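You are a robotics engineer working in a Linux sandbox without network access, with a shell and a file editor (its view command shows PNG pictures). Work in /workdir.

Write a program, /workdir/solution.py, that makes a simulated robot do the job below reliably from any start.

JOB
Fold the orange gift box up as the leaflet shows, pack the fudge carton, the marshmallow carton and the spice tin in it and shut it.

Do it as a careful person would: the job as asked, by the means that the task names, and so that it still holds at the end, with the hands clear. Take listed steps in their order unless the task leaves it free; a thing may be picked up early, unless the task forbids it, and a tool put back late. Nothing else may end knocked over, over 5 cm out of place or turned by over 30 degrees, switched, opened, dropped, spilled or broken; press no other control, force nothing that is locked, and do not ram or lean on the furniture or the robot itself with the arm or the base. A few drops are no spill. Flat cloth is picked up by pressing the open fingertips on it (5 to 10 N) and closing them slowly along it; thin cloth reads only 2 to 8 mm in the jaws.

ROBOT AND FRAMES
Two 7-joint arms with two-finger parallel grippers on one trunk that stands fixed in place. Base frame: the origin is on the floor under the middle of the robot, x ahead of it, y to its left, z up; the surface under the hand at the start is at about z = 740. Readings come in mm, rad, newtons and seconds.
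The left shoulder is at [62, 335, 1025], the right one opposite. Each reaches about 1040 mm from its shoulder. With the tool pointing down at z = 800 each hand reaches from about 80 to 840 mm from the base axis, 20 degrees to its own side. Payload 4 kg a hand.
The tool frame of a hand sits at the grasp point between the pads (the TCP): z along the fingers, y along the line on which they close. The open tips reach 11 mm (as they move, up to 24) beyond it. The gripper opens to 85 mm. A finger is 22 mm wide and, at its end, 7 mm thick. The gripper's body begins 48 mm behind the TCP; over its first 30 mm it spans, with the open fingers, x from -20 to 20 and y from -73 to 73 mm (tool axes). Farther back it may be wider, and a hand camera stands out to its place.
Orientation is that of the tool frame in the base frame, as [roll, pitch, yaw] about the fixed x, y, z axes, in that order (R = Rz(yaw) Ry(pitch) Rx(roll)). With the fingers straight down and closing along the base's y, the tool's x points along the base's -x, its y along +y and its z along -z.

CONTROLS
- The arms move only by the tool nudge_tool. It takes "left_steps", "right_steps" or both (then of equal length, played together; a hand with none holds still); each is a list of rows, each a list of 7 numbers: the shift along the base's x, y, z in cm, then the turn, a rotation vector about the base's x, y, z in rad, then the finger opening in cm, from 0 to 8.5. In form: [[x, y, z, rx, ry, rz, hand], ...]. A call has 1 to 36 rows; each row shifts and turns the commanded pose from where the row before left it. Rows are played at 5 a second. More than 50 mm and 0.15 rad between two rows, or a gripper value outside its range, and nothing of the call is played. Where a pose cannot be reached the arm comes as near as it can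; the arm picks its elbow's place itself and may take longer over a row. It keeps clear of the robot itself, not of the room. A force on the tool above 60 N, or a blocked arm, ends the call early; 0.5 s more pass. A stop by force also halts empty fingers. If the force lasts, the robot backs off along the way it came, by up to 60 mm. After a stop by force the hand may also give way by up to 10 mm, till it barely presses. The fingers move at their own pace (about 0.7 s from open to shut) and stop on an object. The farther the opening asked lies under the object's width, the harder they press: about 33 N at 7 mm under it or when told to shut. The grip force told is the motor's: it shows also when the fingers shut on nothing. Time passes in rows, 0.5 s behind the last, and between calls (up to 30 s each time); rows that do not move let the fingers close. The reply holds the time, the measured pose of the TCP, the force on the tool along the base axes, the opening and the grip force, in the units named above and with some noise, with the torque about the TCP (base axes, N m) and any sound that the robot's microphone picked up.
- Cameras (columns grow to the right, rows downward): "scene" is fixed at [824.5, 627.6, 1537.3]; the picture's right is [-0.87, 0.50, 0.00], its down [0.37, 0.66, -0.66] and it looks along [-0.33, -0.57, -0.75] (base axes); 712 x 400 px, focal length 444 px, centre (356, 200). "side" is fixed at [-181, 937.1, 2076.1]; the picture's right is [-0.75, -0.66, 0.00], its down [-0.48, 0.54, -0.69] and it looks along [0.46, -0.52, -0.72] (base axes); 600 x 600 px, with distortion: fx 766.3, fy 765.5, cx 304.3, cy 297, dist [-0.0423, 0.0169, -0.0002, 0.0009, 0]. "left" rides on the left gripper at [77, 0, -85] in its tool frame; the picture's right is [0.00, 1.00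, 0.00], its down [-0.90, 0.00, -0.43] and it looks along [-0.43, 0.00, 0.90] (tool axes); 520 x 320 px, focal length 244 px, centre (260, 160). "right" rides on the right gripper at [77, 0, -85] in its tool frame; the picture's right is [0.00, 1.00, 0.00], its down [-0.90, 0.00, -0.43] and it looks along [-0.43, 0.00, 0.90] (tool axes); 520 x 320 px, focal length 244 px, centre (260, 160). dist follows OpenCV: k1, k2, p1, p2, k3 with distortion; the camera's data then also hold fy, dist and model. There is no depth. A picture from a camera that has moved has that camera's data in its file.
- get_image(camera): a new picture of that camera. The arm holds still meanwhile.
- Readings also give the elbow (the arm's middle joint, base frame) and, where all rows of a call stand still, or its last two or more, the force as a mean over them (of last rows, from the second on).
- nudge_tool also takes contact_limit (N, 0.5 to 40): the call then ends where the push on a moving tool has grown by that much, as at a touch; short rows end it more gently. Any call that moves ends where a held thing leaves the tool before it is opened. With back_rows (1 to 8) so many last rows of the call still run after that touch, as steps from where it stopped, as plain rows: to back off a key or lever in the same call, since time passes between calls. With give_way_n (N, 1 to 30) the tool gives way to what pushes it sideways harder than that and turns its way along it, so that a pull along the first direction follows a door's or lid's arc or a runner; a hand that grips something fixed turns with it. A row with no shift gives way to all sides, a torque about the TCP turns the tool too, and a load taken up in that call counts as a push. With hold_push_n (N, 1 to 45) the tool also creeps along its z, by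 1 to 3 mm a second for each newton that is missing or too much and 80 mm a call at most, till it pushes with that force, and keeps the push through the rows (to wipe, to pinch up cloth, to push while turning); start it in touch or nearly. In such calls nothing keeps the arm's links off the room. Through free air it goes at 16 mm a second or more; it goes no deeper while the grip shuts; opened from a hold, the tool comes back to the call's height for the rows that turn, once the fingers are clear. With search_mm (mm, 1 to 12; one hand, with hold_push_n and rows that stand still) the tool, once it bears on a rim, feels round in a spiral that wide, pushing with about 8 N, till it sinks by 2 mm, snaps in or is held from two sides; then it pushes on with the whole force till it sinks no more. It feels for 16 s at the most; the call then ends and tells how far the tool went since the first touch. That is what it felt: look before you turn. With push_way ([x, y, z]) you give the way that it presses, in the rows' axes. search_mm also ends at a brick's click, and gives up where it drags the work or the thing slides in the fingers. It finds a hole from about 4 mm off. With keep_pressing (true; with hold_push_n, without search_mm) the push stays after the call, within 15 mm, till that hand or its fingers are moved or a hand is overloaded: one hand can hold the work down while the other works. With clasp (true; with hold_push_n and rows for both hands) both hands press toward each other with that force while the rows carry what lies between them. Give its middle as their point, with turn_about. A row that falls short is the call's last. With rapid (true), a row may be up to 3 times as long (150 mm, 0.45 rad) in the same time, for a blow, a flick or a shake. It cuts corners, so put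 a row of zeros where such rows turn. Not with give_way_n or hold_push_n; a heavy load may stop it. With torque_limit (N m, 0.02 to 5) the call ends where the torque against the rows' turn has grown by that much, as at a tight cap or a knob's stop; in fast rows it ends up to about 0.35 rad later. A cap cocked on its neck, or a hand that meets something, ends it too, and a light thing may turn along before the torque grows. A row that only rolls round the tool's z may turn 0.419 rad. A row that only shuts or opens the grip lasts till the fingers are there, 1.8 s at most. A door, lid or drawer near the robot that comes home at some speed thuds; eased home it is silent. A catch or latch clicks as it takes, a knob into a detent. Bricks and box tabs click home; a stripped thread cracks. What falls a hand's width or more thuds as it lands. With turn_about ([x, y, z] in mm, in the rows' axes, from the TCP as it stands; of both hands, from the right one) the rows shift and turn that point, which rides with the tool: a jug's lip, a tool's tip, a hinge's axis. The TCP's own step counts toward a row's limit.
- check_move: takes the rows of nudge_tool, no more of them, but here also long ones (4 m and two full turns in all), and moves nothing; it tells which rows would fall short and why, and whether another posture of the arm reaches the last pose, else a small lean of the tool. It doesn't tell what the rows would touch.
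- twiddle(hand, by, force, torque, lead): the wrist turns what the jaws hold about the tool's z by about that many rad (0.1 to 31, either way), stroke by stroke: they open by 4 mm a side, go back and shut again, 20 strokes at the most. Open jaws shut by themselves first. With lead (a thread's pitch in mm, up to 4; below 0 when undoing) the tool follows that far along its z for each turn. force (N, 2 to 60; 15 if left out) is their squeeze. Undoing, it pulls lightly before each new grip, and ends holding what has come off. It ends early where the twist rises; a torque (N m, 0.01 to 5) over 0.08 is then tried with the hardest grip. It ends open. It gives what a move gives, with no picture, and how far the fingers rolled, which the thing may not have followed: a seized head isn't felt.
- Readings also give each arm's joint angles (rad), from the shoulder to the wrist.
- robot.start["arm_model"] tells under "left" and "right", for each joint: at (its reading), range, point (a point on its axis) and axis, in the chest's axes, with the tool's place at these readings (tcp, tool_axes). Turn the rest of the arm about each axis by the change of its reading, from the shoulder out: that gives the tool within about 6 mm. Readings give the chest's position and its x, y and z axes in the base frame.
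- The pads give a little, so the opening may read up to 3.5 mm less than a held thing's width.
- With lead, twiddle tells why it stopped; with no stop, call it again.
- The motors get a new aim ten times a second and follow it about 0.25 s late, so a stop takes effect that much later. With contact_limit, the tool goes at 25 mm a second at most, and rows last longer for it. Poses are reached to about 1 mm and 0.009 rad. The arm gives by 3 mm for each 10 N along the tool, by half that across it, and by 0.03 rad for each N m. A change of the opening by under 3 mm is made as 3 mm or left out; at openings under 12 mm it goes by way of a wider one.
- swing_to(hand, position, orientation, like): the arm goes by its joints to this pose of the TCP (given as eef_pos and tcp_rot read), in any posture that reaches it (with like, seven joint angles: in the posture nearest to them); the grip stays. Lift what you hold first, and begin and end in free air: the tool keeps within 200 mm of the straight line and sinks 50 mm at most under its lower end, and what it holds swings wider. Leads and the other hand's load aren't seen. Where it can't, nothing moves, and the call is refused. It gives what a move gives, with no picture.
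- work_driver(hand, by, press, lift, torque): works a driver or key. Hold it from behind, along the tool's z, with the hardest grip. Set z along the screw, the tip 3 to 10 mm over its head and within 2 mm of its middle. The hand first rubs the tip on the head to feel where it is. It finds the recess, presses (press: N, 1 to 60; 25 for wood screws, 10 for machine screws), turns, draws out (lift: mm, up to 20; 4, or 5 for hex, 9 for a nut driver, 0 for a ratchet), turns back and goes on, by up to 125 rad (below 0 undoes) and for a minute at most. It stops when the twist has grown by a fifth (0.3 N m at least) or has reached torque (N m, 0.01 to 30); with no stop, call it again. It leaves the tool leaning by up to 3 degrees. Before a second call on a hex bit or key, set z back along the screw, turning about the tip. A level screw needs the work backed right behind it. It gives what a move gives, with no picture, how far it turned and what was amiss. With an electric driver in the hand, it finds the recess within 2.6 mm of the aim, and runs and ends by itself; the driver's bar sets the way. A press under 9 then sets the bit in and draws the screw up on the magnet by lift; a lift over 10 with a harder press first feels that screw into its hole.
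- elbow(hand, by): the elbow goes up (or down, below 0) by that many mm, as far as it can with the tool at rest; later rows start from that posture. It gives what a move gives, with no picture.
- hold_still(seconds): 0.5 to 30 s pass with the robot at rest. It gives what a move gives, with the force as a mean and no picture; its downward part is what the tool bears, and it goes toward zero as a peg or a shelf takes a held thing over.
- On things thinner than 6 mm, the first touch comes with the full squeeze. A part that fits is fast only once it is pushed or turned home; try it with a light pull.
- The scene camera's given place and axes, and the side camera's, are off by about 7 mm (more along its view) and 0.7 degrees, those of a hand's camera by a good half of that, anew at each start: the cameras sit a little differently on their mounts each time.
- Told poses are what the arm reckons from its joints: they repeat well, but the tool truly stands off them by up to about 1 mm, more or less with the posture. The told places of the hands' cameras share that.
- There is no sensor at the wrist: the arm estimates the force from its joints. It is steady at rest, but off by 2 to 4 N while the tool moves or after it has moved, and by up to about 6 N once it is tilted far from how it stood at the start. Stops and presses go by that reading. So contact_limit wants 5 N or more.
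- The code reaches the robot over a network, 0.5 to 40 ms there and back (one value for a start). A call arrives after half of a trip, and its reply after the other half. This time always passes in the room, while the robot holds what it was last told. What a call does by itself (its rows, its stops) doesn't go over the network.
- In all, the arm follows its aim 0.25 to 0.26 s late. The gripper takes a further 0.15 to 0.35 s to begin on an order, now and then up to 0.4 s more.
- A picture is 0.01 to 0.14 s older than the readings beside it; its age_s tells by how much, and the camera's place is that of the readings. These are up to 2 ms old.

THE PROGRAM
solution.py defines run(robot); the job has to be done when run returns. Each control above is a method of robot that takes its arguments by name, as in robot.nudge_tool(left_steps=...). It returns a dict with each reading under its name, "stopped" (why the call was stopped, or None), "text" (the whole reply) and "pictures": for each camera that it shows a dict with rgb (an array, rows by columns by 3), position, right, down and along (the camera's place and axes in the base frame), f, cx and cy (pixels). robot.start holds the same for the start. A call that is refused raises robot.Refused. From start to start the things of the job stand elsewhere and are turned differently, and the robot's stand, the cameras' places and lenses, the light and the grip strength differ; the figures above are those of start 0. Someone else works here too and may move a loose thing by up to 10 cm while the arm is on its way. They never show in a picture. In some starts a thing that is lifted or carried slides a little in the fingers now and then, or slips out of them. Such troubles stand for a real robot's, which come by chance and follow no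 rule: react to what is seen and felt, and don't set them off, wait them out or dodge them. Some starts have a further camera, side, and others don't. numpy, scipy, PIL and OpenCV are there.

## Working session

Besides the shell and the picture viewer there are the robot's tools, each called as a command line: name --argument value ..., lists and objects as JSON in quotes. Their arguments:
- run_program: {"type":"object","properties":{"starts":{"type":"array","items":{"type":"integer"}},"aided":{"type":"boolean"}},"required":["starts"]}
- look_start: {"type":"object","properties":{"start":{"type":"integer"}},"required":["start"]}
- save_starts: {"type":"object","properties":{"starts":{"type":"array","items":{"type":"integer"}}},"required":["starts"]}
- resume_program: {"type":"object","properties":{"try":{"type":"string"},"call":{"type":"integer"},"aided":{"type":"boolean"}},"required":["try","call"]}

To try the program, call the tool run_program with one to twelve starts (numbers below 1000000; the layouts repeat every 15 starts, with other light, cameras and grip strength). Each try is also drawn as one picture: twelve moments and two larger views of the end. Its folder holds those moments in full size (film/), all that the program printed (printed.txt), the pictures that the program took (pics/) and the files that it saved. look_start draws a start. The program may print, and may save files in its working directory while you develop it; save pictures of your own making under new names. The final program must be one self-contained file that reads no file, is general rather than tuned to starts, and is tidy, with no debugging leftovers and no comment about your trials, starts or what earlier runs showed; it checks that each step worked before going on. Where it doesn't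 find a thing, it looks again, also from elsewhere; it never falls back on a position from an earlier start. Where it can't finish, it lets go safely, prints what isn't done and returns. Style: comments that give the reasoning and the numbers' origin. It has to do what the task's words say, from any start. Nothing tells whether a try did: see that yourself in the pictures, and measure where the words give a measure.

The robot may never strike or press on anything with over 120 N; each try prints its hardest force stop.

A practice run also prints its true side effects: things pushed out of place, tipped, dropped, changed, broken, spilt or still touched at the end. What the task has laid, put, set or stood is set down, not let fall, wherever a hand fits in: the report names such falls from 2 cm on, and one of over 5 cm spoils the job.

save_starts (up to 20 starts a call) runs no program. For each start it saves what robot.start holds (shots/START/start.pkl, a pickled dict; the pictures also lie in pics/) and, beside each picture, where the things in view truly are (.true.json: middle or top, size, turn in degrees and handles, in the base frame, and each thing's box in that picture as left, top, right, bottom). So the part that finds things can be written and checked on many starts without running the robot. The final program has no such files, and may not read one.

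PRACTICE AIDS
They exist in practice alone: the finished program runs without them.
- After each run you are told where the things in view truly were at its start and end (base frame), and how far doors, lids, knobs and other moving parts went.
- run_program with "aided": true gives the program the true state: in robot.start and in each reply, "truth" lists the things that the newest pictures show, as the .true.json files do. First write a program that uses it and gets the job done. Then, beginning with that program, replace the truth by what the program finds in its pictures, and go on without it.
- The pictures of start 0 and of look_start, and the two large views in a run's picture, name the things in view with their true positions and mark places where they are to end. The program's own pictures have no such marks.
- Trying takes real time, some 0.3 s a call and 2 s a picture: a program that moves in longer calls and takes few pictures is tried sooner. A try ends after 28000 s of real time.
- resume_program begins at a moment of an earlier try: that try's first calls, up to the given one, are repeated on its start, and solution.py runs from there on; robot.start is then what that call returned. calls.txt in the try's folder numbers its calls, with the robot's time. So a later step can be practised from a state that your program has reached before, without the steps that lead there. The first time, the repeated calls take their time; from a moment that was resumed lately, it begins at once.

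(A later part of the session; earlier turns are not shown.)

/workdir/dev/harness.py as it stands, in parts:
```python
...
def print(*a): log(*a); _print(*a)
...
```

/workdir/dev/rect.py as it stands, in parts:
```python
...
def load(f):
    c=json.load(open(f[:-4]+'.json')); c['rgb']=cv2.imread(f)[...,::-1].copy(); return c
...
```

```bash
cd /workdir && cat src/d_arms.py src/e_bench.py src/h_job.py
```

```text
# ---------------------------------------------------------------------------------------------
# Moving.

def lean_and_roll(hand, turn):
    """An orientation as the lean of the fingers from straight down (a level rotation vector) and the
    camera's bearing, in degrees. The wrist can't roll through 210, so the bearing is cut there."""
    axis = np.cross(-Z, turn[:, 2])
    lean = axis / max(norm(axis), 1e-9) * math.degrees(math.atan2(norm(axis), -turn[2, 2]))
    camera = Rotation.from_rotvec(-lean, degrees=True).apply(turn[:, 0])
    return np.array([*lean[:2], wrap(hand * math.degrees(math.atan2(camera[1], camera[0])) - 30) + 30])


def sweep(hand, first, last):
    """Change of lean and roll between two waypoints. Only a short roll of a leaning hand may cross the cut:
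    that can go on from -140 to -185, and does so with its elbow in, where 175 would force the elbow out."""
    ends = [lean_and_roll(hand, way.turn) for way in (first, last)]
    change = ends[1] - ends[0]
    if abs(change[2]) > 300 and min(norm(end[:2]) for end in ends) > 25:
        change[2] = wrap(change[2])
    return change


def rows_needed(hand, first, last):
    """At most 8.3 degrees a row; the robot allows 8.6."""
    change = sweep(hand, first, last)
    return max(1, math.ceil(max(norm(last.position - first.position) / last.pace,
                                (norm(change[:2]) + abs(change[2])) / 8.3) - 1e-6))


def between(hand, first, last, share):
    *lean, roll = lean_and_roll(hand, first.turn) + share * sweep(hand, first, last)
    turn = Rotation.from_rotvec([*lean, 0], degrees=True).as_matrix() @ rot(Z, hand * roll) @ np.diag([1, -1, -1])
    return Way(first.position + share * (last.position - first.position), turn,
               first.opening + share * (last.opening - first.opening))


def shifted(way, shift, pace=45):
    return way._replace(position=way.position + shift, pace=pace)


def backed(way, distance, pace=45):
    """The same waypoint, drawn back along the fingers."""
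    return shifted(way, -distance * way.turn[:, 2], pace)


def in_reach(hand, way):
    """By the arm's model the wrist is 310 mm behind the TCP and 235 to 735 mm from the shoulder.
    Near both ends the joints run fast, so some of that is left unused."""
    return 310 < norm(backed(way, 310).position - SHOULDER[hand]) < 705


def posture(hand, way):
    """Joint angles to aim for: the elbow up, and tipped so that it takes some of the roll off the wrist."""
    roll = math.radians(lean_and_roll(hand, way.turn)[2])
    return [-0.25 * roll, 0.45, -0.35 * roll, 1.7, -0.5, 1.2, roll]


class Arms:
    """Plays waypoints as rows, and keeps track of the pose that each hand has been told."""

    def __init__(self, robot):
        self.robot, self.reply, self.clicks = robot, robot.start, 0
        self.aim = {hand: self.measured(hand) for hand in NAME}

    def call(self, control, **arguments):
        try:
            self.reply = {**self.reply, **getattr(self.robot, control)(**arguments)}   # a picture brings no readings
        except self.robot.Refused as refusal:
            raise Trouble(f"{control} was refused: {refusal}") from refusal
        self.clicks += sum(line.count("click") for line in self.reply["text"].splitlines() if "heard" in line)
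        return self.reply

    def reading(self, hand, name):
        return np.array(self.reply[f"{NAME[hand]}_{name}"], float)

    def measured(self, hand):
        turn = Rotation.from_euler("xyz", self.reading(hand, "tcp_rot")).as_matrix()
        return Way(self.reading(hand, "eef_pos"), turn, float(self.reading(hand, "opening")))

    def roll(self, hand):
        """The camera's bearing, counted the way that the wrist has rolled to it."""
        roll = lean_and_roll(hand, self.aim[hand].turn)[2]
        return roll - 360 if roll > 140 and self.reading(hand, "joint angles")[6] < 0 else roll

    def adopt(self, hand):
        """After a stop the robot takes the measured pose as the commanded one."""
        self.aim[hand] = self.measured(hand)._replace(opening=self.aim[hand].opening)

    def move(self, paths, feel=None, unbroken=False):
        """paths: the waypoints of one hand or both; both hands pass their n-th ones together. Gives True where
        the move has ended early: with feel (N) at a touch, with unbroken where something has left the fingers."""
        plan, last = [], dict(self.aim)
        for index in range(max(map(len, paths.values()))):
            goal = {**last, **{hand: path[min(index, len(path) - 1)] for hand, path in paths.items()}}
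            count = max(rows_needed(hand, last[hand], goal[hand]) for hand in paths)
            plan += [{hand: between(hand, last[hand], goal[hand], (k + 1) / count) for hand in NAME} for k in range(count)]
            last = goal
        hands = list(paths)
        while plan:
            steps = {f"{NAME[hand]}_steps": [self.row(hand, ways[hand]) for ways in plan[:36]] for hand in hands}
            reply = self.call("nudge_tool", **steps, **({"contact_limit": feel} if feel else {}))
            if not reply["stopped"] and "short by" not in reply["text"]:
                plan = plan[36:]
                continue
            for hand in NAME:
                self.adopt(hand)
            why = reply["stopped"] or "a pose is out of reach"
            if "left the tool" in why and not unbroken:
                # Card that slides off a finger counts as a lost load. Go on, and let a hand that
                # was pressing press again.
                plan, hands = plan[int(re.search(r"row (\d+)", why).group(1)) - 1:], list(NAME)
            elif "left the tool" in why or feel and reply["stopped"]:
                return True
            else:
                raise Trouble(why)
        return False

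    def row(self, hand, way):
        """The row that leads from the hand's aim to a waypoint, cut down to what a row may do."""
        aim = self.aim[hand]
        shift, turn = way.position - aim.position, Rotation.from_matrix(way.turn @ aim.turn.T).as_rotvec()
        shift, turn = shift / max(1, norm(shift) / 49.5), turn / max(1, norm(turn) / 0.149)
        self.aim[hand] = Way(aim.position + shift, Rotation.from_rotvec(turn).as_matrix() @ aim.turn, way.opening)
        return [*(shift / 10).tolist(), *turn.tolist(), float(np.clip(way.opening / 10, 0, 8.5))]

    def go(self, hand, *path, **options):
        return self.move({hand: path}, **options)

    def grip(self, hand, opening):
        """Sets the fingers, and gives the opening that they come to."""
        self.go(hand, self.aim[hand]._replace(opening=opening))
        return self.measured(hand).opening

    def wait(self, seconds):
        self.call("hold_still", seconds=seconds)

    def swing(self, hand, way):
        self.call("swing_to", hand=NAME[hand], position=way.position.tolist(),
                  orientation=Rotation.from_matrix(way.turn).as_euler("xyz").tolist(), like=posture(hand, way))
        self.aim[hand] = way._replace(opening=self.aim[hand].opening)

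    def settle(self, ways):
        """Takes hands to places in free air. An arm whose shoulder or wrist has gone through its straight
        position, or whose elbow has crept outward, would get into trouble later, so it is swung back."""
        try:
            self.move({hand: [way] for hand, way in ways.items()})
        except Trouble as trouble:
            if "reach" not in str(trouble):
                raise
        for hand, way in ways.items():
            joints, elbow = self.reading(hand, "joint angles"), self.reading(hand, "elbow")
            if (min(joints[1], joints[5]) < 0.1 or abs(joints[2] - posture(hand, way)[2]) > 0.55 or abs(elbow[1]) > 490
                    or norm(self.measured(hand).position - way.position) > 3):
                self.swing(hand, way)

    def balls(self, hand):
        """Balls that cover what this hand's camera may see of the robot: all pads, and the other arm."""
        balls = []
        for owner in NAME:
            position, turn, opening, _ = self.measured(owner)
            balls += [(position + turn @ (0, side * (opening / 2 + 4), tip_length(opening) - back), 15)
                      for side in (1, -1) for back in (6, 18, 30, 42)]
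        position, turn, _, _ = self.measured(-hand)
        wrist = position - 310 * turn[:, 2]
        links = [position + turn @ (77, 0, -90), *np.linspace(position - 75 * turn[:, 2], wrist, 8),
                 *np.linspace(wrist, self.reading(-hand, "elbow"), 8)]
        return balls + [(point, 55) for point in links]

# ---------------------------------------------------------------------------------------------
# Keeping track of the table and the things on it.

ROOM = Frame(0, 0)
# Places for both hands to look down from: y to the hand's own side, x, height, camera's bearing.
# The first three show the blank from three sides, which tells the cameras' mounts from its place.
VANTAGES = [(260, 470, 320, 180), (170, 570, 260, 0), (190, 550, 270, -90),
            (330, 600, 290, 90), (470, 560, 290, 90), (160, 470, 300, 0)]


class Bench:
    def __init__(self, robot):
        self.arms = Arms(robot)
        self.eyes = {hand: Eye() for hand in NAME}
        self.items = [Item("fudge carton", ["warm", "black"], (70, 42, 30)), Item("marshmallow carton", ["green"], (60, 42, 32)),
                      Item("spice tin", ["purple"], (49, 49, 32), is_round=True)]
        self.box = None                            # frame in the middle of the box's floor
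        self.angles = dict.fromkeys(CREASES, 0.0)
        self.edge = None                           # frame on the table's near edge
        self.overviews = []

    def state(self, box=None):
        box = box or self.box
        return np.array([*box.origin[:2], box.yaw, *self.angles.values()])

    def view(self, hand):
        picture = self.arms.call("get_image", camera=NAME[hand])["pictures"][NAME[hand]]
        return View(picture, self.eyes[hand], self.arms.balls(hand))

    def overview(self, y, x, height, camera):
        self.arms.move({hand: [ROOM.pose(hand, (y, x, height), attitude(camera))] for hand in NAME})
        self.overviews += [self.view(hand) for hand in NAME]

    def survey(self):
        """Finds the flat blank and the table's edge, and with them how the cameras sit."""
        def swing(*hands):
            for hand in hands:
                self.arms.swing(hand, ROOM.pose(hand, VANTAGES[0][:3], attitude(VANTAGES[0][3])))

        try:
            swing(RIGHT, LEFT)
        except Trouble:            # the left hand may have stood in the right one's way
            swing(LEFT, RIGHT)
        for count, vantage in enumerate(VANTAGES):
            self.overview(*vantage)
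            if count < 2:
                continue
            views = self.overviews[-6:]
            sights, spread = [(view, view.card) for view in views], [50, 50, 20] + [0] * len(CREASES)
            guesses = box_guesses(self.state(Frame(560, 0)), views[:4], 240, 180)
            guess = min((fit(box_solid, guess, spread, sights, reaches=(14,) * 4)[0] for guess in guesses),
                        key=lambda state: mismatch(box_solid(state), sights))
            state, share = fit(box_solid, guess, spread, sights, eyes=self.eyes.values())
            # Seen from before the table, its front face would pass for its top.
            edge = table_edge([view for view in self.overviews if view.told_place[0] > 530])
            if share > 0.85 and edge:
                self.box, self.edge = Frame(*state[:3]), edge
                return
            for eye in self.eyes.values():
                eye.mount = np.zeros(6)
        raise Trouble("the flat box and the table's edge were not both seen")

    def post(self, hand, camera=None, box=None):
        """Where a hand waits and watches: on its own side, above the open lid (232 mm)."""
        camera = np.clip(self.arms.roll(hand) if camera is None else camera, -140, 110)   # well within the wrist's range
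        middle = Frame(*np.clip((box or self.box).origin[:2], (420, -100), (600, 100)))
        return middle.pose(hand, (170, 0, 246), attitude(camera, 35))

    def look(self, cameras, folded=()):
        """Sends hands to their posts, as {hand: camera's bearing or None}, and finds the box anew.
        The creases in folded may stand at any angle."""
        for other in (None, 0, 110):
            self.arms.settle({hand: self.post(hand, camera if other is None else other) for hand, camera in cameras.items()})
            if self.locate([self.view(hand) for hand in cameras], folded):
                if other is not None:
                    self.arms.settle({hand: self.post(hand, camera) for hand, camera in cameras.items()})
                return
        raise Trouble("the box was not recognised")

    def locate(self, views, folded=()):
        """Fits place and creases of the box to these views; False if no fit explains them."""
        sights, expected = [(view, view.card) for view in views], self.state()
        # An unbroken crease stays flat; a broken one creeps and is moved by its neighbours.
        spread = [30, 30, 10] + [20 if name in folded else 6 if angle > 10 else 1.5 for name, angle in self.angles.items()]

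        def refined(state):
            state = fit(box_solid, expected, spread, sights, state, reaches=(14, 14, 7, 7))[0]
            for k in (3 + CREASES.index(name) for name in folded):
                options = [np.where(np.arange(len(state)) == k, angle, state) for angle in (state[k], *range(0, 121, 15))]
                state = min(options, key=lambda option: mismatch(box_solid(option), sights) + abs(option[k] - expected[k]))
            return fit(box_solid, expected, spread, sights, state, reaches=(7, 7, 7, 3, 3, 3))

        state, share = refined(expected)
        if share < 0.75:           # somebody may have moved it
            fits = [(state, share)] + [refined(guess) for guess in box_guesses(expected, views, 135, 45)]
            state, share = min(fits, key=lambda result: mismatch(box_solid(result[0]), sights))
        self.report(state, share)
        if share > 0.55:
            self.box, self.angles = Frame(*state[:3]), dict(zip(CREASES, state[3:]))
        return share > 0.55

    def report(self, state, share):
        pass

    def lies_at(self, goal, depth, turn):
        u, v, _ = goal.local(self.box.origin)
        return abs(u) < 25 and abs(v) < depth and abs(wrap(self.box.yaw - goal.yaw)) < turn

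    def in_box(self, point):
        u, v, _ = self.box.local(point)
        return abs(u) < SIDE_CREASE and abs(v) < HALF_DEPTH

    def sight(self, item, views, least=0.66):
        """Takes the item's place from the view that shows it best; False if none does."""
        def on_table(point):       # the leaflet stands 470 mm or more behind the edge
            u, v, _ = self.edge.local(point)
            return abs(u) < 620 and 0 < v < 500

        score, place, lie = max((sighting for view in views for sighting in item_sightings(
            item, view, lambda point: CARD * self.in_box(point), on_table)), key=lambda sighting: sighting[0], default=(0, 0, 0))
        if score > least:
            item.place, (item.size, item.is_round) = place, lie
        return score > least

    def search(self, item):
        """Looks from one place after another until the item shows."""
        self.arms.move({hand: [self.post(hand)] for hand in NAME})
        for vantage in VANTAGES[3:] + VANTAGES[:3]:
            self.overview(*vantage)
            if self.sight(item, self.overviews[-2:]):
                return
        raise Trouble(f"the {item.name} was not found")

# ---------------------------------------------------------------------------------------------
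# The job: its steps in order, each one checked.

# A step: what it is, how it is done, the angles that its creases should come to, and any other check.
Step = namedtuple("Step", "what action angles done", defaults=[{}, lambda: True])


class Job(Folder):
    def steps(self):
        def pack(item, *slot):
            return Step(f"pack the {item.name}", partial(self.pack, item, *slot), done=lambda: self.in_box((*item.place[:2], 0)))

        def ears(hand):
            return Step(f"fold in the {NAME[hand]} ears", partial(self.ears, hand), {("front ear", hand): 88, ("back ear", hand): 88})

        def outer_wall(hand):
            return Step(f"raise the {NAME[hand]} outer wall", partial(self.outer_wall, hand), {("outer", hand): 49})

        def inner_wall(hand):
            return Step(f"lock the {NAME[hand]} inner wall", partial(self.inner_wall, hand),
                        {("outer", hand): 90, ("top", hand): 91, ("inner", hand): 87})

        def wing(hand):
            return Step(f"fold the lid's {NAME[hand]} flap", partial(self.wing, hand), {("wing", hand): 86})

        fudge, marshmallow, tin = self.items
        return [
            Step("move the things to be packed aside", self.clear_table,
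                 done=lambda: all(item.place is not None and self.out_of_the_way(item, item.place) for item in self.items)),
            Step("raise the front wall", self.front_wall, {"front": 72}),
            Step("lift the back wall", self.lift_back, {"back": 42, "floor": 0}),
            Step("raise the back wall", self.back_wall, {"back": 76}),
            ears(RIGHT), ears(LEFT), outer_wall(LEFT), outer_wall(RIGHT), inner_wall(LEFT), inner_wall(RIGHT),
            # In a row from the left. The hand is too wide to put anything right against a wall, so the
            # finger beside the second carton pushes the first one there; the tin is held from the front.
            Step("slide the box to the middle", partial(self.to_distance, 520, 80, -50)),
            pack(fudge, -36, -36, 180), pack(marshmallow, 22, 2, 180), pack(tin, 55, 52, 90),
            Step("fold the tuck flap", self.tuck, {"tuck": 67}), wing(LEFT), wing(RIGHT),
            Step("shut the lid", self.shut, {"lid": 91, "tuck": 89}),
        ]

    def let_go(self):
        """Sets down what is carried, frees what is pinched and draws both hands back."""
        def try_to(action, *arguments, **options):
            try:
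                action(*arguments, **options)
            except Trouble as trouble:
                print(f"while letting go: {trouble}")

        if self.load:
            try_to(self.put_back)
        for hand in NAME:
            try_to(self.arms.grip, hand, min(85, self.arms.measured(hand).opening + 20))
            if self.arms.aim[hand].position[2] < TABLE + 230:
                try_to(self.arms.go, hand, backed(self.arms.aim[hand], 90))
                try_to(self.arms.go, hand, shifted(self.arms.aim[hand], max(0, TABLE + 200 - self.arms.aim[hand].position[2]) * Z))
        self.load = None

    def carry_out(self, step):
        for _ in range(4):
            try:
                step.action()
                self.angles.update(step.angles)
            except Trouble as trouble:
                print(f"{step.what}: {trouble}")
                self.let_go()
            self.look(BOTH, step.angles)
            if step.done() and all(self.angles[name] > angle - 14 for name, angle in step.angles.items()):
                return
            print(f"{step.what}: not done yet")
        raise Trouble("four tries have failed")

    def run(self):
        left = self.steps()
        try:
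            self.survey()
            while left:
                self.carry_out(left[0])
                left.pop(0)
        except Trouble as trouble:
            self.let_go()
            print(f"Stopped: {trouble}. Not done: {', '.join(step.what for step in left)}.")
        else:
            print("The box is folded, packed and shut.")


def run(robot):
    Job(robot).run()
```

```bash
cd /workdir && cat src/f_porter.py; cat dev/x2.py dev/expbase.py dev/exp.sh
```

```text
# ---------------------------------------------------------------------------------------------
# Carrying the things to be packed.

SQUEEZE = 8                        # mm under a thing's width, which gives the full grip
LOW = 45                           # how high things are carried: over one another, and no more, as they may slip
# The leaning hands need the table free this far to each side of the box while they fold it.
AISLE = 385


def footprint(way, beyond):
    """Corners of the fingers' ends, with so much added to each side of the opening."""
    half = way.opening / 2 + beyond
    return np.array([way.position + way.turn @ corner for corner in itertools.product((-11, 11), (-half, half), (-15, 20))])


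class Porter(Bench):
    load = None                    # while something is carried: the hand, where it took it, and its width

    def fingers_fit(self, way, item):
        """A finger is 13 mm thick at the height of a carton and 25 mm at that of a wall."""
        walls = [piece for piece in box_solid(self.state()) if piece[:, 2].min() < TABLE + 40 < piece[:, 2].max()]
        return (all(clearance(footprint(way, 13), other.solid()) > 1 for other in self.items if other is not item)
                and all(clearance(footprint(way, 25), wall) > 0 for wall in walls))

    def grasps(self, item, place, any_way):
        """Ways to grip the item if it lies at place, best first, as (hand, waypoint, width in the jaws).
        To pack it the hand must be upright and across its width; any_way allows others."""
        x, y, yaw, base = place
        length, width, _ = item.size
        hand = RIGHT if y < self.edge.origin[1] else LEFT
        arm = math.degrees(math.atan2(hand * (y - SHOULDER[hand][1]), x - SHOULDER[hand][0]))   # the arm's own bearing
        for lean in (0, 15, 30, 45) if any_way else (0,):
            # A leaning hand has its camera on the upper side; an upright one starts near the roll for packing.
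            roll = arm if lean else arm + 50
            sides = [(hand * (roll + off), width) for off in (0, -45, 45, -85)] if item.is_round else \
                [(yaw, width)] + [(yaw + 90, length)] * any_way
            for (bearing, span), room in itertools.product(sides, (24, 12)):
                turn = attitude(wrap(hand * bearing - roll, 180) + roll) @ rot(V, lean)
                way = backed(Frame(x, y).pose(hand, (0, 0, base + 22), turn, span), -10)._replace(opening=min(85, span + room))
                if in_reach(hand, way) and in_reach(hand, shifted(way, 90 * Z)) and self.fingers_fit(way, item):
                    yield hand, way, span

    def take(self, item, any_way=False):
        """Grips the item and lifts it. It may be moved while the hand is on its way, so the
        hand goes down only when its own camera shows it right below. Gives hand, waypoint and width."""
        seen_by = None
        for _ in range(6):
            hand, way, span = next(self.grasps(item, item.place, any_way), (None,) * 3)
            if not hand:
                raise Trouble(f"there is no way to grip the {item.name}")
            hover = backed(way, 110)._replace(opening=85)
            if seen_by == hand and rows_needed(hand, self.arms.aim[hand], hover._replace(pace=12)) == 1:
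                break
            self.arms.move({hand: [hover], -hand: [self.post(-hand)]})
            view, seen_by = self.view(hand), hand
            for other in self.items:
                if not self.sight(other, [view]) and other is item:
                    self.search(item)
                    seen_by = None
        else:
            raise Trouble(f"the {item.name} was not seen twice in one place")
        self.arms.go(hand, backed(way, 40))
        if self.arms.go(hand, way, feel=10):
            raise Trouble(f"the fingers met something on their way down to the {item.name}")
        item.handled = True
        if not span - 5.5 < self.arms.grip(hand, span - SQUEEZE) < span + 3:
            raise Trouble(f"the {item.name} is not squarely between the fingers")
        self.load = hand, way._replace(opening=span - SQUEEZE), span
        self.carry(hand, shifted(self.load[1], LOW * Z, pace=25))
        return self.load

    def carry(self, hand, *path, feel=None):
        """Empty jaws close to what was asked, which is well under the thing's width."""
        touched = self.arms.go(hand, *path, feel=feel, unbroken=True)
        if "left the tool" in str(self.arms.reply["stopped"]) or self.arms.measured(hand).opening < self.arms.aim[hand].opening + 2:
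            self.load = None
            raise Trouble("the load has slipped from the fingers")
        return touched

    def set_down(self, hand, way, opening):
        """Lowers the load until it stands, which is at way or a little above if it has slid."""
        self.carry(hand, shifted(way, -4 * Z, pace=3), feel=6)
        if self.arms.measured(hand).position[2] > way.position[2] + 18:
            raise Trouble("something is in the way of the load")
        self.arms.grip(hand, opening)
        self.load = None

    def put(self, hand, way, span):
        self.carry(hand, shifted(way, LOW * Z, pace=35), shifted(way, 20 * Z))
        self.set_down(hand, way, min(85, span + 20))
        self.arms.go(hand, backed(self.arms.aim[hand], 110))

    def put_back(self):
        """Takes what is carried over the box's walls and back to where it came from."""
        hand, way, span = self.load
        aim = self.arms.aim[hand]
        if norm(self.box.local(aim.position)[:2]) < 200:
            up = max(0, TABLE + 115 - aim.position[2]) * Z
            self.carry(hand, shifted(aim, up), shifted(aim, up + self.box.axes @ (0, -30, 0)),
                       shifted(aim, up + self.box.axes @ (hand * 250 - self.box.local(aim.position)[0], -30, 0)))
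        self.put(hand, way, span)

    def out_of_the_way(self, item, place):
        """True where the item would lie clear of the blank's way and the hands', ready to be packed."""
        u, v, _ = self.edge.local((*place[:2], 0))
        blank = np.vstack(box_solid(self.state()))
        track = np.vstack([blank, blank + self.edge.world((0, 120, 0)) - self.box.origin])
        return (abs(u) > AISLE and clearance(item_solid(place, item.size, item.is_round)[0], track) > 25
                and any(self.grasps(item, place, any_way=False)))

    def parking_place(self, item, hand, way):
        """The nearest free place out of the way, on table that has been seen bare."""
        spots = [self.edge.world((hand * u, v, 0)) for u in range(AISLE + 15, 520, 15) for v in range(80, 400, 20)]
        disc = np.array([(reach * cos(a), reach * sin(a), 0) for reach in (20, 60) for a in range(0, 360, 45)])
        for spot in sorted(spots, key=lambda spot: norm(spot[:2] - item.place[:2])):
            place = np.array([*spot[:2], item.place[2], 0])
            points = [point for point in spot + disc if norm(point[:2] - item.place[:2]) > 60]
            if (all(norm(spot[:2] - other.place[:2]) > 115 for other in self.items if other is not item)
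                    and all(any(view.read(view.bare, point) for view in self.overviews) for point in points)
                    and in_reach(hand, shifted(way, (place - item.place)[[0, 1, 3]])) and self.out_of_the_way(item, place)):
                return place
        raise Trouble(f"there is no free place for the {item.name}")

    def park(self, item):
        hand, way, span = self.take(item, any_way=True)
        place = self.parking_place(item, hand, way)
        self.put(hand, shifted(way, (place - item.place)[[0, 1, 3]]), span)
        item.place = place

    def clear_table(self):
        """Moves the things to be packed aside. One that another hems in has its turn after that one."""
        for item in self.items:
            if item.place is None and not self.sight(item, self.overviews):
                self.search(item)
        for _ in range(6):
            waiting = [item for item in self.items if not self.out_of_the_way(item, item.place)]
            if not waiting:
                return
            self.park(max(waiting, key=lambda item: any(self.grasps(item, item.place, any_way=True))))
        raise Trouble("the table could not be cleared")

    def pack(self, item, lowered_at, pushed_to, camera):
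        """Puts the item on the box's floor at u = lowered_at and slides it to pushed_to. The hand comes from
        the front and goes down 13 mm before the middle, as the upright lid leaves it no more room."""
        def at(u, v, z, pace=45):
            way = self.box.pose(hand, (hand * u, v, CARD + 12 + z), attitude(camera), span, pace=pace)
            return way._replace(opening=span - SQUEEZE)

        if not any(self.grasps(item, item.place, any_way=False)):
            self.park(item)
        hand, _, span = self.take(item)
        for _ in range(3):
            # The roll is done out to the side, where the camera can't meet the lid.
            self.carry(hand, at(hand * 250, -45, LOW))
            self.look({-hand: None})
            self.carry(hand, at(hand * 190, -45, 80), at(lowered_at, -45, 80, 35), at(lowered_at, -13, 80, 15))
            if not self.carry(hand, at(lowered_at, -13, 14), feel=8):
                break
            self.carry(hand, at(lowered_at, -13, 80), at(lowered_at, -45, 80), at(hand * 190, -45, 80))
        else:
            raise Trouble(f"the {item.name} meets something on its way into the box")
        v = -4 if camera == 180 else -12
        self.carry(hand, at(pushed_to, v, 14, 10))
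        self.set_down(hand, at(pushed_to, v, 0), span + 5)
        item.place = np.array([*self.box.world((pushed_to, v, 0))[:2], self.box.yaw + 90, CARD])
        released = self.arms.aim[hand]
        clear = shifted(released, self.box.axes @ (0, -30, 110))
        self.arms.go(hand, shifted(released, 30 * Z, 15), shifted(released, self.box.axes @ (0, -13 - v, 60)), clear, clear._replace(opening=85))
        view = self.view(hand)
        for other in self.items:
            if not self.sight(other, [view]) and other is item:
                raise Trouble(f"the {item.name} is not seen where it was put")
S= {'k': 8, 'n': 213, 'eyes': {'1': [[175.0, 154.0, 133.0], [-0.8833972679427134, 5.016933396482166, -2.4602322265439587, 0.06552279674756512, 0.133734101696794, 0.2694259437346668]], '-1': [[206.0, 179.0, 154.0], [2.320680336555166, -0.4588307911336068, -1.2660062620000347, -0.3809132562920697, -0.06335273982963242, 0.07071134689561565]]}, 'state': [510.5372532185164, 39.98901867343872, -90.1853219185921, -0.19715896427047072, 67.74210217341651, 70.0889552679358, 0.8774033354030915, -0.9573251085757389, 87.59777140377616, 90.50273363795407, -0.8494724981906105, 50.557790869200524, -1.3378197033220645, -1.0643189162936317, 97.21180944895283, 89.39518234822214, 10.321875003941972, 48.67484491458557, 0.22269096794456006, 0.13040324398597247], 'edge': [488.0, 0.0, -90.0], 'items': [[[608.0, 400.0, -77.1, 0.0], [70, 42, 30], False, True], [[728.0, 400.0, 0.6, 0.0], [60, 42, 32], False, True], [[748.0, -399.99999999999994, 0.0, 0.0], [49, 49, 32], True, True]], 'aim': {'1': [[510.05102949747936, -144.40192446092533, 1005.6596490629358], [[-0.7660444431189769, -0.6427876096865377, -7.63189412654635e-16], [-0.526540784518362, 0.6275068715971318, 0.5735764363510454], [-0.3686878264946117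, 0.43938504177070303, -0.8191520442889902]], 0.0], '-1': [[510.05102949747936, 223.12974448392487, 1005.6596490629358], [[0.005955830908176459, 0.9999822638818108, -1.432091797063665e-17], [0.8191375157115199, -0.004878731063872188, -0.5735764363510454], [-0.5735662633315805, 0.003416124267821351, -0.8191520442889907]], 0.0]}}

PRESS=(101,99,97,95)
class X(Dev):
    def to_distance(self,*a): pass
    def probe(self,u): angles_now(self,("right",),u)
def run(robot):
    j=X(robot); j.restore(S); j.box=Frame(568.,-209.9,-89.7); hand=LEFT; self=j
    j.arms.aim={h:j.arms.measured(h)._replace(opening=0) for h in NAME}
    try: j.inner_wall(LEFT); j.look(BOTH)
    except Trouble as t: print(t)
    _print("\n".join(l for l in LOG if "#" in l)); json.dump(JL, open("joints.json", "w"))


def angles_now(j, cams=("scene",), tag=""):
    for c in cams: j.arms.call("get_image", camera=c)
    T = j.arms.truth; b = T.get("orange gift box")
    o = " ".join(f"{short(n)}{T[tname(n)]['now']:.0f}" for n in CREASES if tname(n) in T and T[tname(n)]["n"] > j.arms.n - len(cams) and abs(T[tname(n)].get("now", 0)) > 5)
    print(tag, b and (b["centre"], b["yaw"]), o, *[f"{NAME[h][0]} z{j.arms.reading(h, 'eef_pos')[2]:.1f} f{j.arms.reading(h, 'force').round()} o{j.arms.reading(h, 'opening'):.0f}" for h in NAME], "clicks", j.arms.clicks)
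#!/bin/bash
cd /workdir; (cat src/*.py; echo "LAST=0;MAXFAIL=2;RESUME=[]"; cat dev/harness.py; cat dev/expbase.py; cat $1) > solution.py; python -m py_compile solution.py
```

```bash
cd /workdir && python dev/jf.py 045_start38 222 262; cat dev/jf.py
```

```text
222 inner_wall 1250 elbow {} R p[ 568.6 -306.3  800.6] f[0 0 8] o30 L p[ 567.4   83.7 1005.2] f[ 1 -1  1] o0
223 inner_wall 1251 nudge {'l': 31} R p[ 568.4 -306.8  801.1] f[-1  0  9] o30 L p[ 577.7 -125.9  777.5] f[ 0 -1  0] o32
224 lift_off 1087 nudge {'r': 3} R p[ 566.1 -306.4  905. ] f[ 0  0 -1] o26 L p[ 578.5 -125.5  777.3] f[1 1 0] o32
225 set_tabs 1269 nudge {'l': 1} R p[ 566.2 -306.4  904.9] f[ 0  0 -1] o26 L p[ 578.3 -125.8  776.8] f[1 1 0] o9
226 settle 585 nudge {'r': 32} R p[ 566.6 -283.8 1004.3] f[0 0 0] o0 L p[ 578.1 -124.7  776.7] f[2 0 0] o9
228 set_tabs 1275 nudge {'r': 11} R p[ 541.4 -190.3  847.7] f[-1  0 -1] o0 L p[ 578.2 -124.9  776.9] f[2 0 1] o9
229 set_tabs 1278 nudge {'r': 9} R p[ 541.8 -138.6  818.3] f[-4 -2 18] o0 L p[ 579.5 -123.7  776.8] f[ 5  1 -1] o9
230 set_tabs 1279 nudge {'l': 1} R p[ 541.8 -138.6  818.3] f[-5 -2 18] o0 L p[ 578.4 -123.9  776.8] f[ 4  2 -1] o16
231 set_tabs 1280 nudge {'r': 12} R p[ 540.6 -140.   831. ] f[-4 -3 -4] o0 L p[ 579.  -123.9  779.6] f[4 4 3] o17
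233 set_tabs 1284 nudge {'l': 1} R p[ 540.8 -140.1  831.2] f[-4 -3 -3] o0 L p[ 579.2 -124.2  779.4] f[4 4 4] o9
234 set_tabs 1278 nudge {'r': 8} R p[ 542.1 -139.8  818.8] f[-5 -1 15] o0 L p[ 578.2 -125.3  779.6] f[5 1 2] o9
235 set_tabs 1279 nudge {'l': 1} R p[ 542.2 -139.7  818.7] f[-6 -1 16] o0 L p[ 577.8 -125.4  779.5] f[ 2  0 -2] o16
236 set_tabs 1280 nudge {'r': 12} R p[ 540.9 -140.9  833.1] f[-2 -1 -2] o0 L p[ 579.2 -124.2  780. ] f[4 1 1] o16
238 set_tabs 1284 nudge {'l': 1} R p[ 541.2 -141.4  833.3] f[-1 -2 -2] o0 L p[ 579.4 -124.8  779.9] f[4 3 1] o9
239 set_tabs 1278 nudge {'r': 8} R p[ 542.3 -142.2  819.1] f[-3  0 15] o0 L p[ 578.2 -125.2  779.9] f[ 3 -1  1] o9
240 set_tabs 1279 nudge {'l': 1} R p[ 542.4 -142.5  818.9] f[-3 -1 15] o0 L p[ 578.4 -125.5  779.1] f[ 2  0 -1] o16
241 set_tabs 1280 nudge {'r': 12} R p[ 541.4 -142.1  834.7] f[-1 -2 -1] o0 L p[ 579.  -124.9  779.4] f[2 2 1] o17
243 set_tabs 1284 nudge {'l': 1} R p[ 541.3 -141.1  834.6] f[-2  0 -2] o0 L p[ 579.  -124.   779.4] f[4 2 0] o9
244 set_tabs 1278 nudge {'r': 8} R p[ 542.9 -143.1  819.4] f[-2  0 14] o0 L p[ 578.  -125.2  779.4] f[0 1 0] o9
245 set_tabs 1279 nudge {'l': 1} R p[ 542.9 -143.5  819.1] f[-2  0 14] o0 L p[ 578.7 -125.2  779.6] f[ 0  0 -1] o16
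246 set_tabs 1280 nudge {'r': 12} R p[ 541.2 -142.8  834.8] f[-1  0 -2] o0 L p[ 579.1 -124.9  779.7] f[ 0  1 -1] o17
248 set_tabs 1284 nudge {'l': 1} R p[ 542.1 -143.3  835.3] f[-2 -3 -3] o0 L p[ 579.  -124.9  780. ] f[4 4 1] o9
249 set_tabs 1285 nudge {'r': 3} R p[ 541.1 -237.9  875.6] f[1 0 0] o0 L p[ 578.  -125.6  779.6] f[1 2 2] o9
250 unpinch 1219 nudge {'l': 1} R p[ 541.  -237.4  875.2] f[1 0 0] o0 L p[ 578.2 -125.2  779.7] f[2 0 0] o32
251 unpinch 1220 nudge {'l': 3} R p[ 541.1 -237.5  875.3] f[1 0 0] o0 L p[ 578.1 -124.7  877.5] f[2 2 0] o32
252 settle 585 nudge {'r': 13, 'l': 13} R p[ 574.8 -283.9 1006.7] f[-1  1 -1] o0 L p[ 574.1   84.7 1006.2] f[ 2  0 -1] o9
253 settle 593 swing {} R p[ 574.8 -283.9 1006.9] f[-1  1 -1] o0 L p[ 573.6   83.8 1005.1] f[0 0 0] o9
256 settle 585 nudge {'r': 17, 'l': 17} R p[ 574.4 -283.8 1006.8] f[-1  0  0] o0 L p[ 573.6   83.4 1005.5] f[1 1 0] o9
259 settle 585 nudge {'r': 14, 'l': 14} R p[ 574.9 -283.5 1007. ] f[-1  1 -1] o0 L p[ 574.8   84.5 1005.2] f[ 1  0 -2] o9
import json,sys,numpy as np
np.set_printoptions(precision=1,suppress=True,linewidth=200)
J=json.load(open(f'/workdir/runs/{sys.argv[1]}/joints.json')); a,b=int(sys.argv[2]),int(sys.argv[3])
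for j in J:
    if a<=j['n']<=b:
        print(j['n'],j['fn'],j['line'],j['control'][:5],{k[0]:len(v) for k,v in j['args'].items() if k.endswith('steps')},*[f"{'R' if h=='1' else 'L'} p{np.array(j['p'][h])} f{np.round(j['f'][h]).astype(int)} o{j['o'][h]:.0f}" for h in ('1','-1')])
```

```bash
cd /workdir && grep -n "def inner_wall" -A 48 dev/src_041/g_folder.py | cut -c1-220; python - <<'E'
import json
for r in ('041_start3','041_start7','041_start12'):
    J=json.load(open(f'runs/{r}/joints.json'))
    print(r,[ (j['n'],j['fn']) for j in J if j['fn'] in('inner_wall',)])
E
```

```text
309:    def inner_wall(self, hand):
310-        """The outer finger stands the wall up, the inner one rolls the flap over the ears and down,
311-        and both pinch the double wall. A push on its top then sets the tabs in their slots."""
312-        def on_ears(z, opening=85, pace=45):
313-            return self.box.pose(-hand, (96, 0, z), attitude(90), opening, pace=pace)
314-
315-        def on_top(u, z, pace=45):
316-            return self.box.pose(-hand, (-u, -33, z), attitude(180, 55), pace=pace)
317-
318-        at, flap, tips = self.roller(hand)
319-        self.to_distance(520, 80)
320-        second = self.angles["inner", -hand] > 60
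321-        if second:
322-            self.pinch_wall(-hand, 12, 18, 175)
323-        else:
324-            self.poise(-hand, [self.post(-hand, 90), on_ears(95)], 175)
325-            self.arms.go(-hand, on_ears(70), on_ears(53, pace=4))
326-        self.arms.go(hand, at((230, 150), 35), flap(36, 150, 55), flap(36, 100, 57), flap(50, 97, 58, 20),
327-                     flap(65, 95, 60, 40), tips((110, 93), (130, 52)), tips((99, 92), (120, 51)))
328-        if not second:
329-            # Front and back wall still lean out, and the fold would jam on their ears. Pressing the
330-            # far ears down draws both walls upright.
331-            self.arms.go(-hand, *(on_ears(53 - 19 * k / 6, 85 - 58 * k / 6) for k in range(1, 7)))
332-        self.arms.go(hand, tips((90, 91), (112, 51)), tips((78, 87), (102, 50)), tips((68, 78), (100, 50)),
333-                     tips((64, 68), (100, 50)), tips((62, 60), (100, 50)), tips((62, 52), (100, 48), 3),
334-                     tips((63, 43), (100, 43), 6), tips((66, 32), (100, 32), 10), tips((68, 22), (100, 22), 12),
335-                     tips((69, 13), (100, 13), 12))
336-        if second:
337-            self.unpinch(-hand)
338-        else:
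339-            self.arms.go(-hand, on_ears(55, 27), on_ears(120, 27))
340-        if norm(self.arms.measured(hand).position - self.arms.aim[hand].position) > 2.5:
341-            self.arms.adopt(hand)
342-        self.arms.grip(hand, 0)
343-        folded = {("outer", hand): 90, ("top", hand): 90, ("inner", hand): 88, "front": 89, "back": 89}
344-        self.angles.update(folded)
345-        self.look({-hand: 175}, folded)
346-        self.arms.go(-hand, on_top(-60, 120), on_top(50, 95), on_top(95, 80), on_top(93.5, 56, 4))
347-        self.arms.grip(hand, 16)   # the inner wall must be free to slide down
348-        self.arms.go(-hand, on_top(91.8, 41, 2.5))
349-        self.arms.go(-hand, on_top(95, 68, 8), on_top(95, 80), on_top(0, 120))
350-        self.unpinch(hand)
351-
352-    def tuck(self):
353-        """The left hand takes the flap at the top of the upright lid by its faces and bends it forward."""
354-        self.to_distance(520, 80)
355-        self.pinch_wall(RIGHT, -35, 38, -90)
356-        way = self.pinched(LEFT, self.on_lid(TUCK_CREASE - LID_CREASE), (52, 0, 22), 70)
357-        first = self.angles["back"] + self.angles["lid"] + self.angles["tuck"] - 90
041_start3 [(199, 'inner_wall'), (200, 'inner_wall'), (201, 'inner_wall'), (202, 'inner_wall'), (203, 'inner_wall'), (204, 'inner_wall'), (205, 'inner_wall'), (208, 'inner_wall'), (209, 'inner_wall'), (210, 'inner_wall'), (211, 'inner_wall'), (222, 'inner_wall'), (223, 'inner_wall'), (226, 'inner_wall'), (229, 'inner_wall'), (230, 'inner_wall'), (231, 'inner_wall'), (232, 'inner_wall')]
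041_start7 [(215, 'inner_wall'), (216, 'inner_wall'), (217, 'inner_wall'), (218, 'inner_wall'), (219, 'inner_wall'), (220, 'inner_wall'), (223, 'inner_wall'), (224, 'inner_wall'), (225, 'inner_wall'), (226, 'inner_wall'), (237, 'inner_wall'), (238, 'inner_wall'), (241, 'inner_wall'), (244, 'inner_wall'), (245, 'inner_wall'), (246, 'inner_wall'), (247, 'inner_wall')]
041_start12 [(192, 'inner_wall'), (193, 'inner_wall'), (194, 'inner_wall'), (195, 'inner_wall'), (196, 'inner_wall'), (197, 'inner_wall'), (198, 'inner_wall'), (201, 'inner_wall'), (202, 'inner_wall'), (203, 'inner_wall'), (204, 'inner_wall'), (215, 'inner_wall'), (216, 'inner_wall'), (219, 'inner_wall'), (222, 'inner_wall'), (223, 'inner_wall'), (224, 'inner_wall'), (225, 'inner_wall')]
```

```bash
cd /workdir && ls runs/045_start38 runs/045_start38/pics | head -60; cat runs/045_start38/printed.txt | cut -c1-260 | head -40
```

```text
runs/045_start38:
calls.txt
film
film.png
joints.json
pics
printed.txt
solution.py

runs/045_start38/pics:
261_left.json
261_left.png
264_left.json
264_left.png
277_right.json
277_right.png
282_right.json
282_right.png
288_right.json
288_right.png
293_right.json
293_right.png
298_right.json
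298_right.png
306_right.json
306_right.png
307_left.json
307_left.png
309_right.json
309_right.png
310_left.json
310_left.png
312_right.json
312_right.png
313_left.json
313_left.png
101 ([575.0, -216.0, 741.0], -90.0) fr83 ba83 Rfe91 Lfe89 Lbe89 Lw9 Lo89 Lt65 Li106 r z831.0 f[-4. -3. -4.] o0 l z779.6 f[4. 4. 3.] o17 clicks 0
99 ([575.0, -216.0, 741.0], -90.0) fr83 ba83 Rfe91 Lfe89 Lbe89 Lw9 Lo89 Lt65 Li105 r z833.1 f[-2. -1. -2.] o0 l z780.0 f[4. 1. 1.] o16 clicks 0
97 ([575.0, -217.0, 742.0], -89.0) fr83 ba83 Rfe91 Lfe89 Lbe89 Lw9 Lo89 Lt65 Li105 r z834.7 f[-1. -2. -1.] o0 l z779.4 f[2. 2. 1.] o17 clicks 0
95 ([574.0, -217.0, 742.0], -90.0) fr83 ba83 Rfe91 Lfe89 Lbe89 Lw9 Lo89 Lt66 Li105 r z834.8 f[-1. -0. -2.] o0 l z779.7 f[ 0.  1. -1.] o17 clicks 0
the box was not recognised
  #216 look q0.99 at [ 566.6 -210.1  -89.8] err[-1.4 -1.1  0.2] fr68/68 ba68/68 Rfe88/91 Rbe91/89 Ro51/48 Lfe97/93 Lbe89 Lw10 Lo48
  #218 draw_upright:1231 TEXT ['stopped in row 6 (right hand): the held thing left the tool; the commanded pose is now the measured one']
  #227 look q0.95 at [ 574.  -221.   -90.7] err[ 1.  -1.  -0.7] fr84/83 ba83/83 Rfe88 Rbe92 Ro49 Lfe97/90 Lbe90/90 Lw11/9 Lo90/90 Lt80/69 Li98/111
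  #255 look q0.04 at [698.  -46.8 -62.3] err[ 37.  -69.8 -45.3] TILT36 fl16 fr30/82 ba97/82 Rfe78/91 Rbe91/88 Ro62 Lfe120/90 Lbe92/90 Lw13/9 Lo117/90 Lt80/60 Li98/119
  #258 look q0.00 at [ 780.8 -105.3  -65.9] err[ 200.8 -237.3 -155.9] TILT35 fr74/82 ba83/83 Rfe88/91 Rbe92/88 Ro49 Lfe103/90 Lbe90/90 Lw11/9 Lo100/90 Lt80/60 Li98/119
  #261 look q0.02 at [714.5 -33.7 -87.6] err[ 52.5 -57.7 -71.6] TILT36 fr56/83 ba93/83 Rfe82/91 Rbe91/88 Ro67 Lfe131/90 Lbe110/90 Lw3/9 Lo129/90 Lt80/60 Li98/119
```

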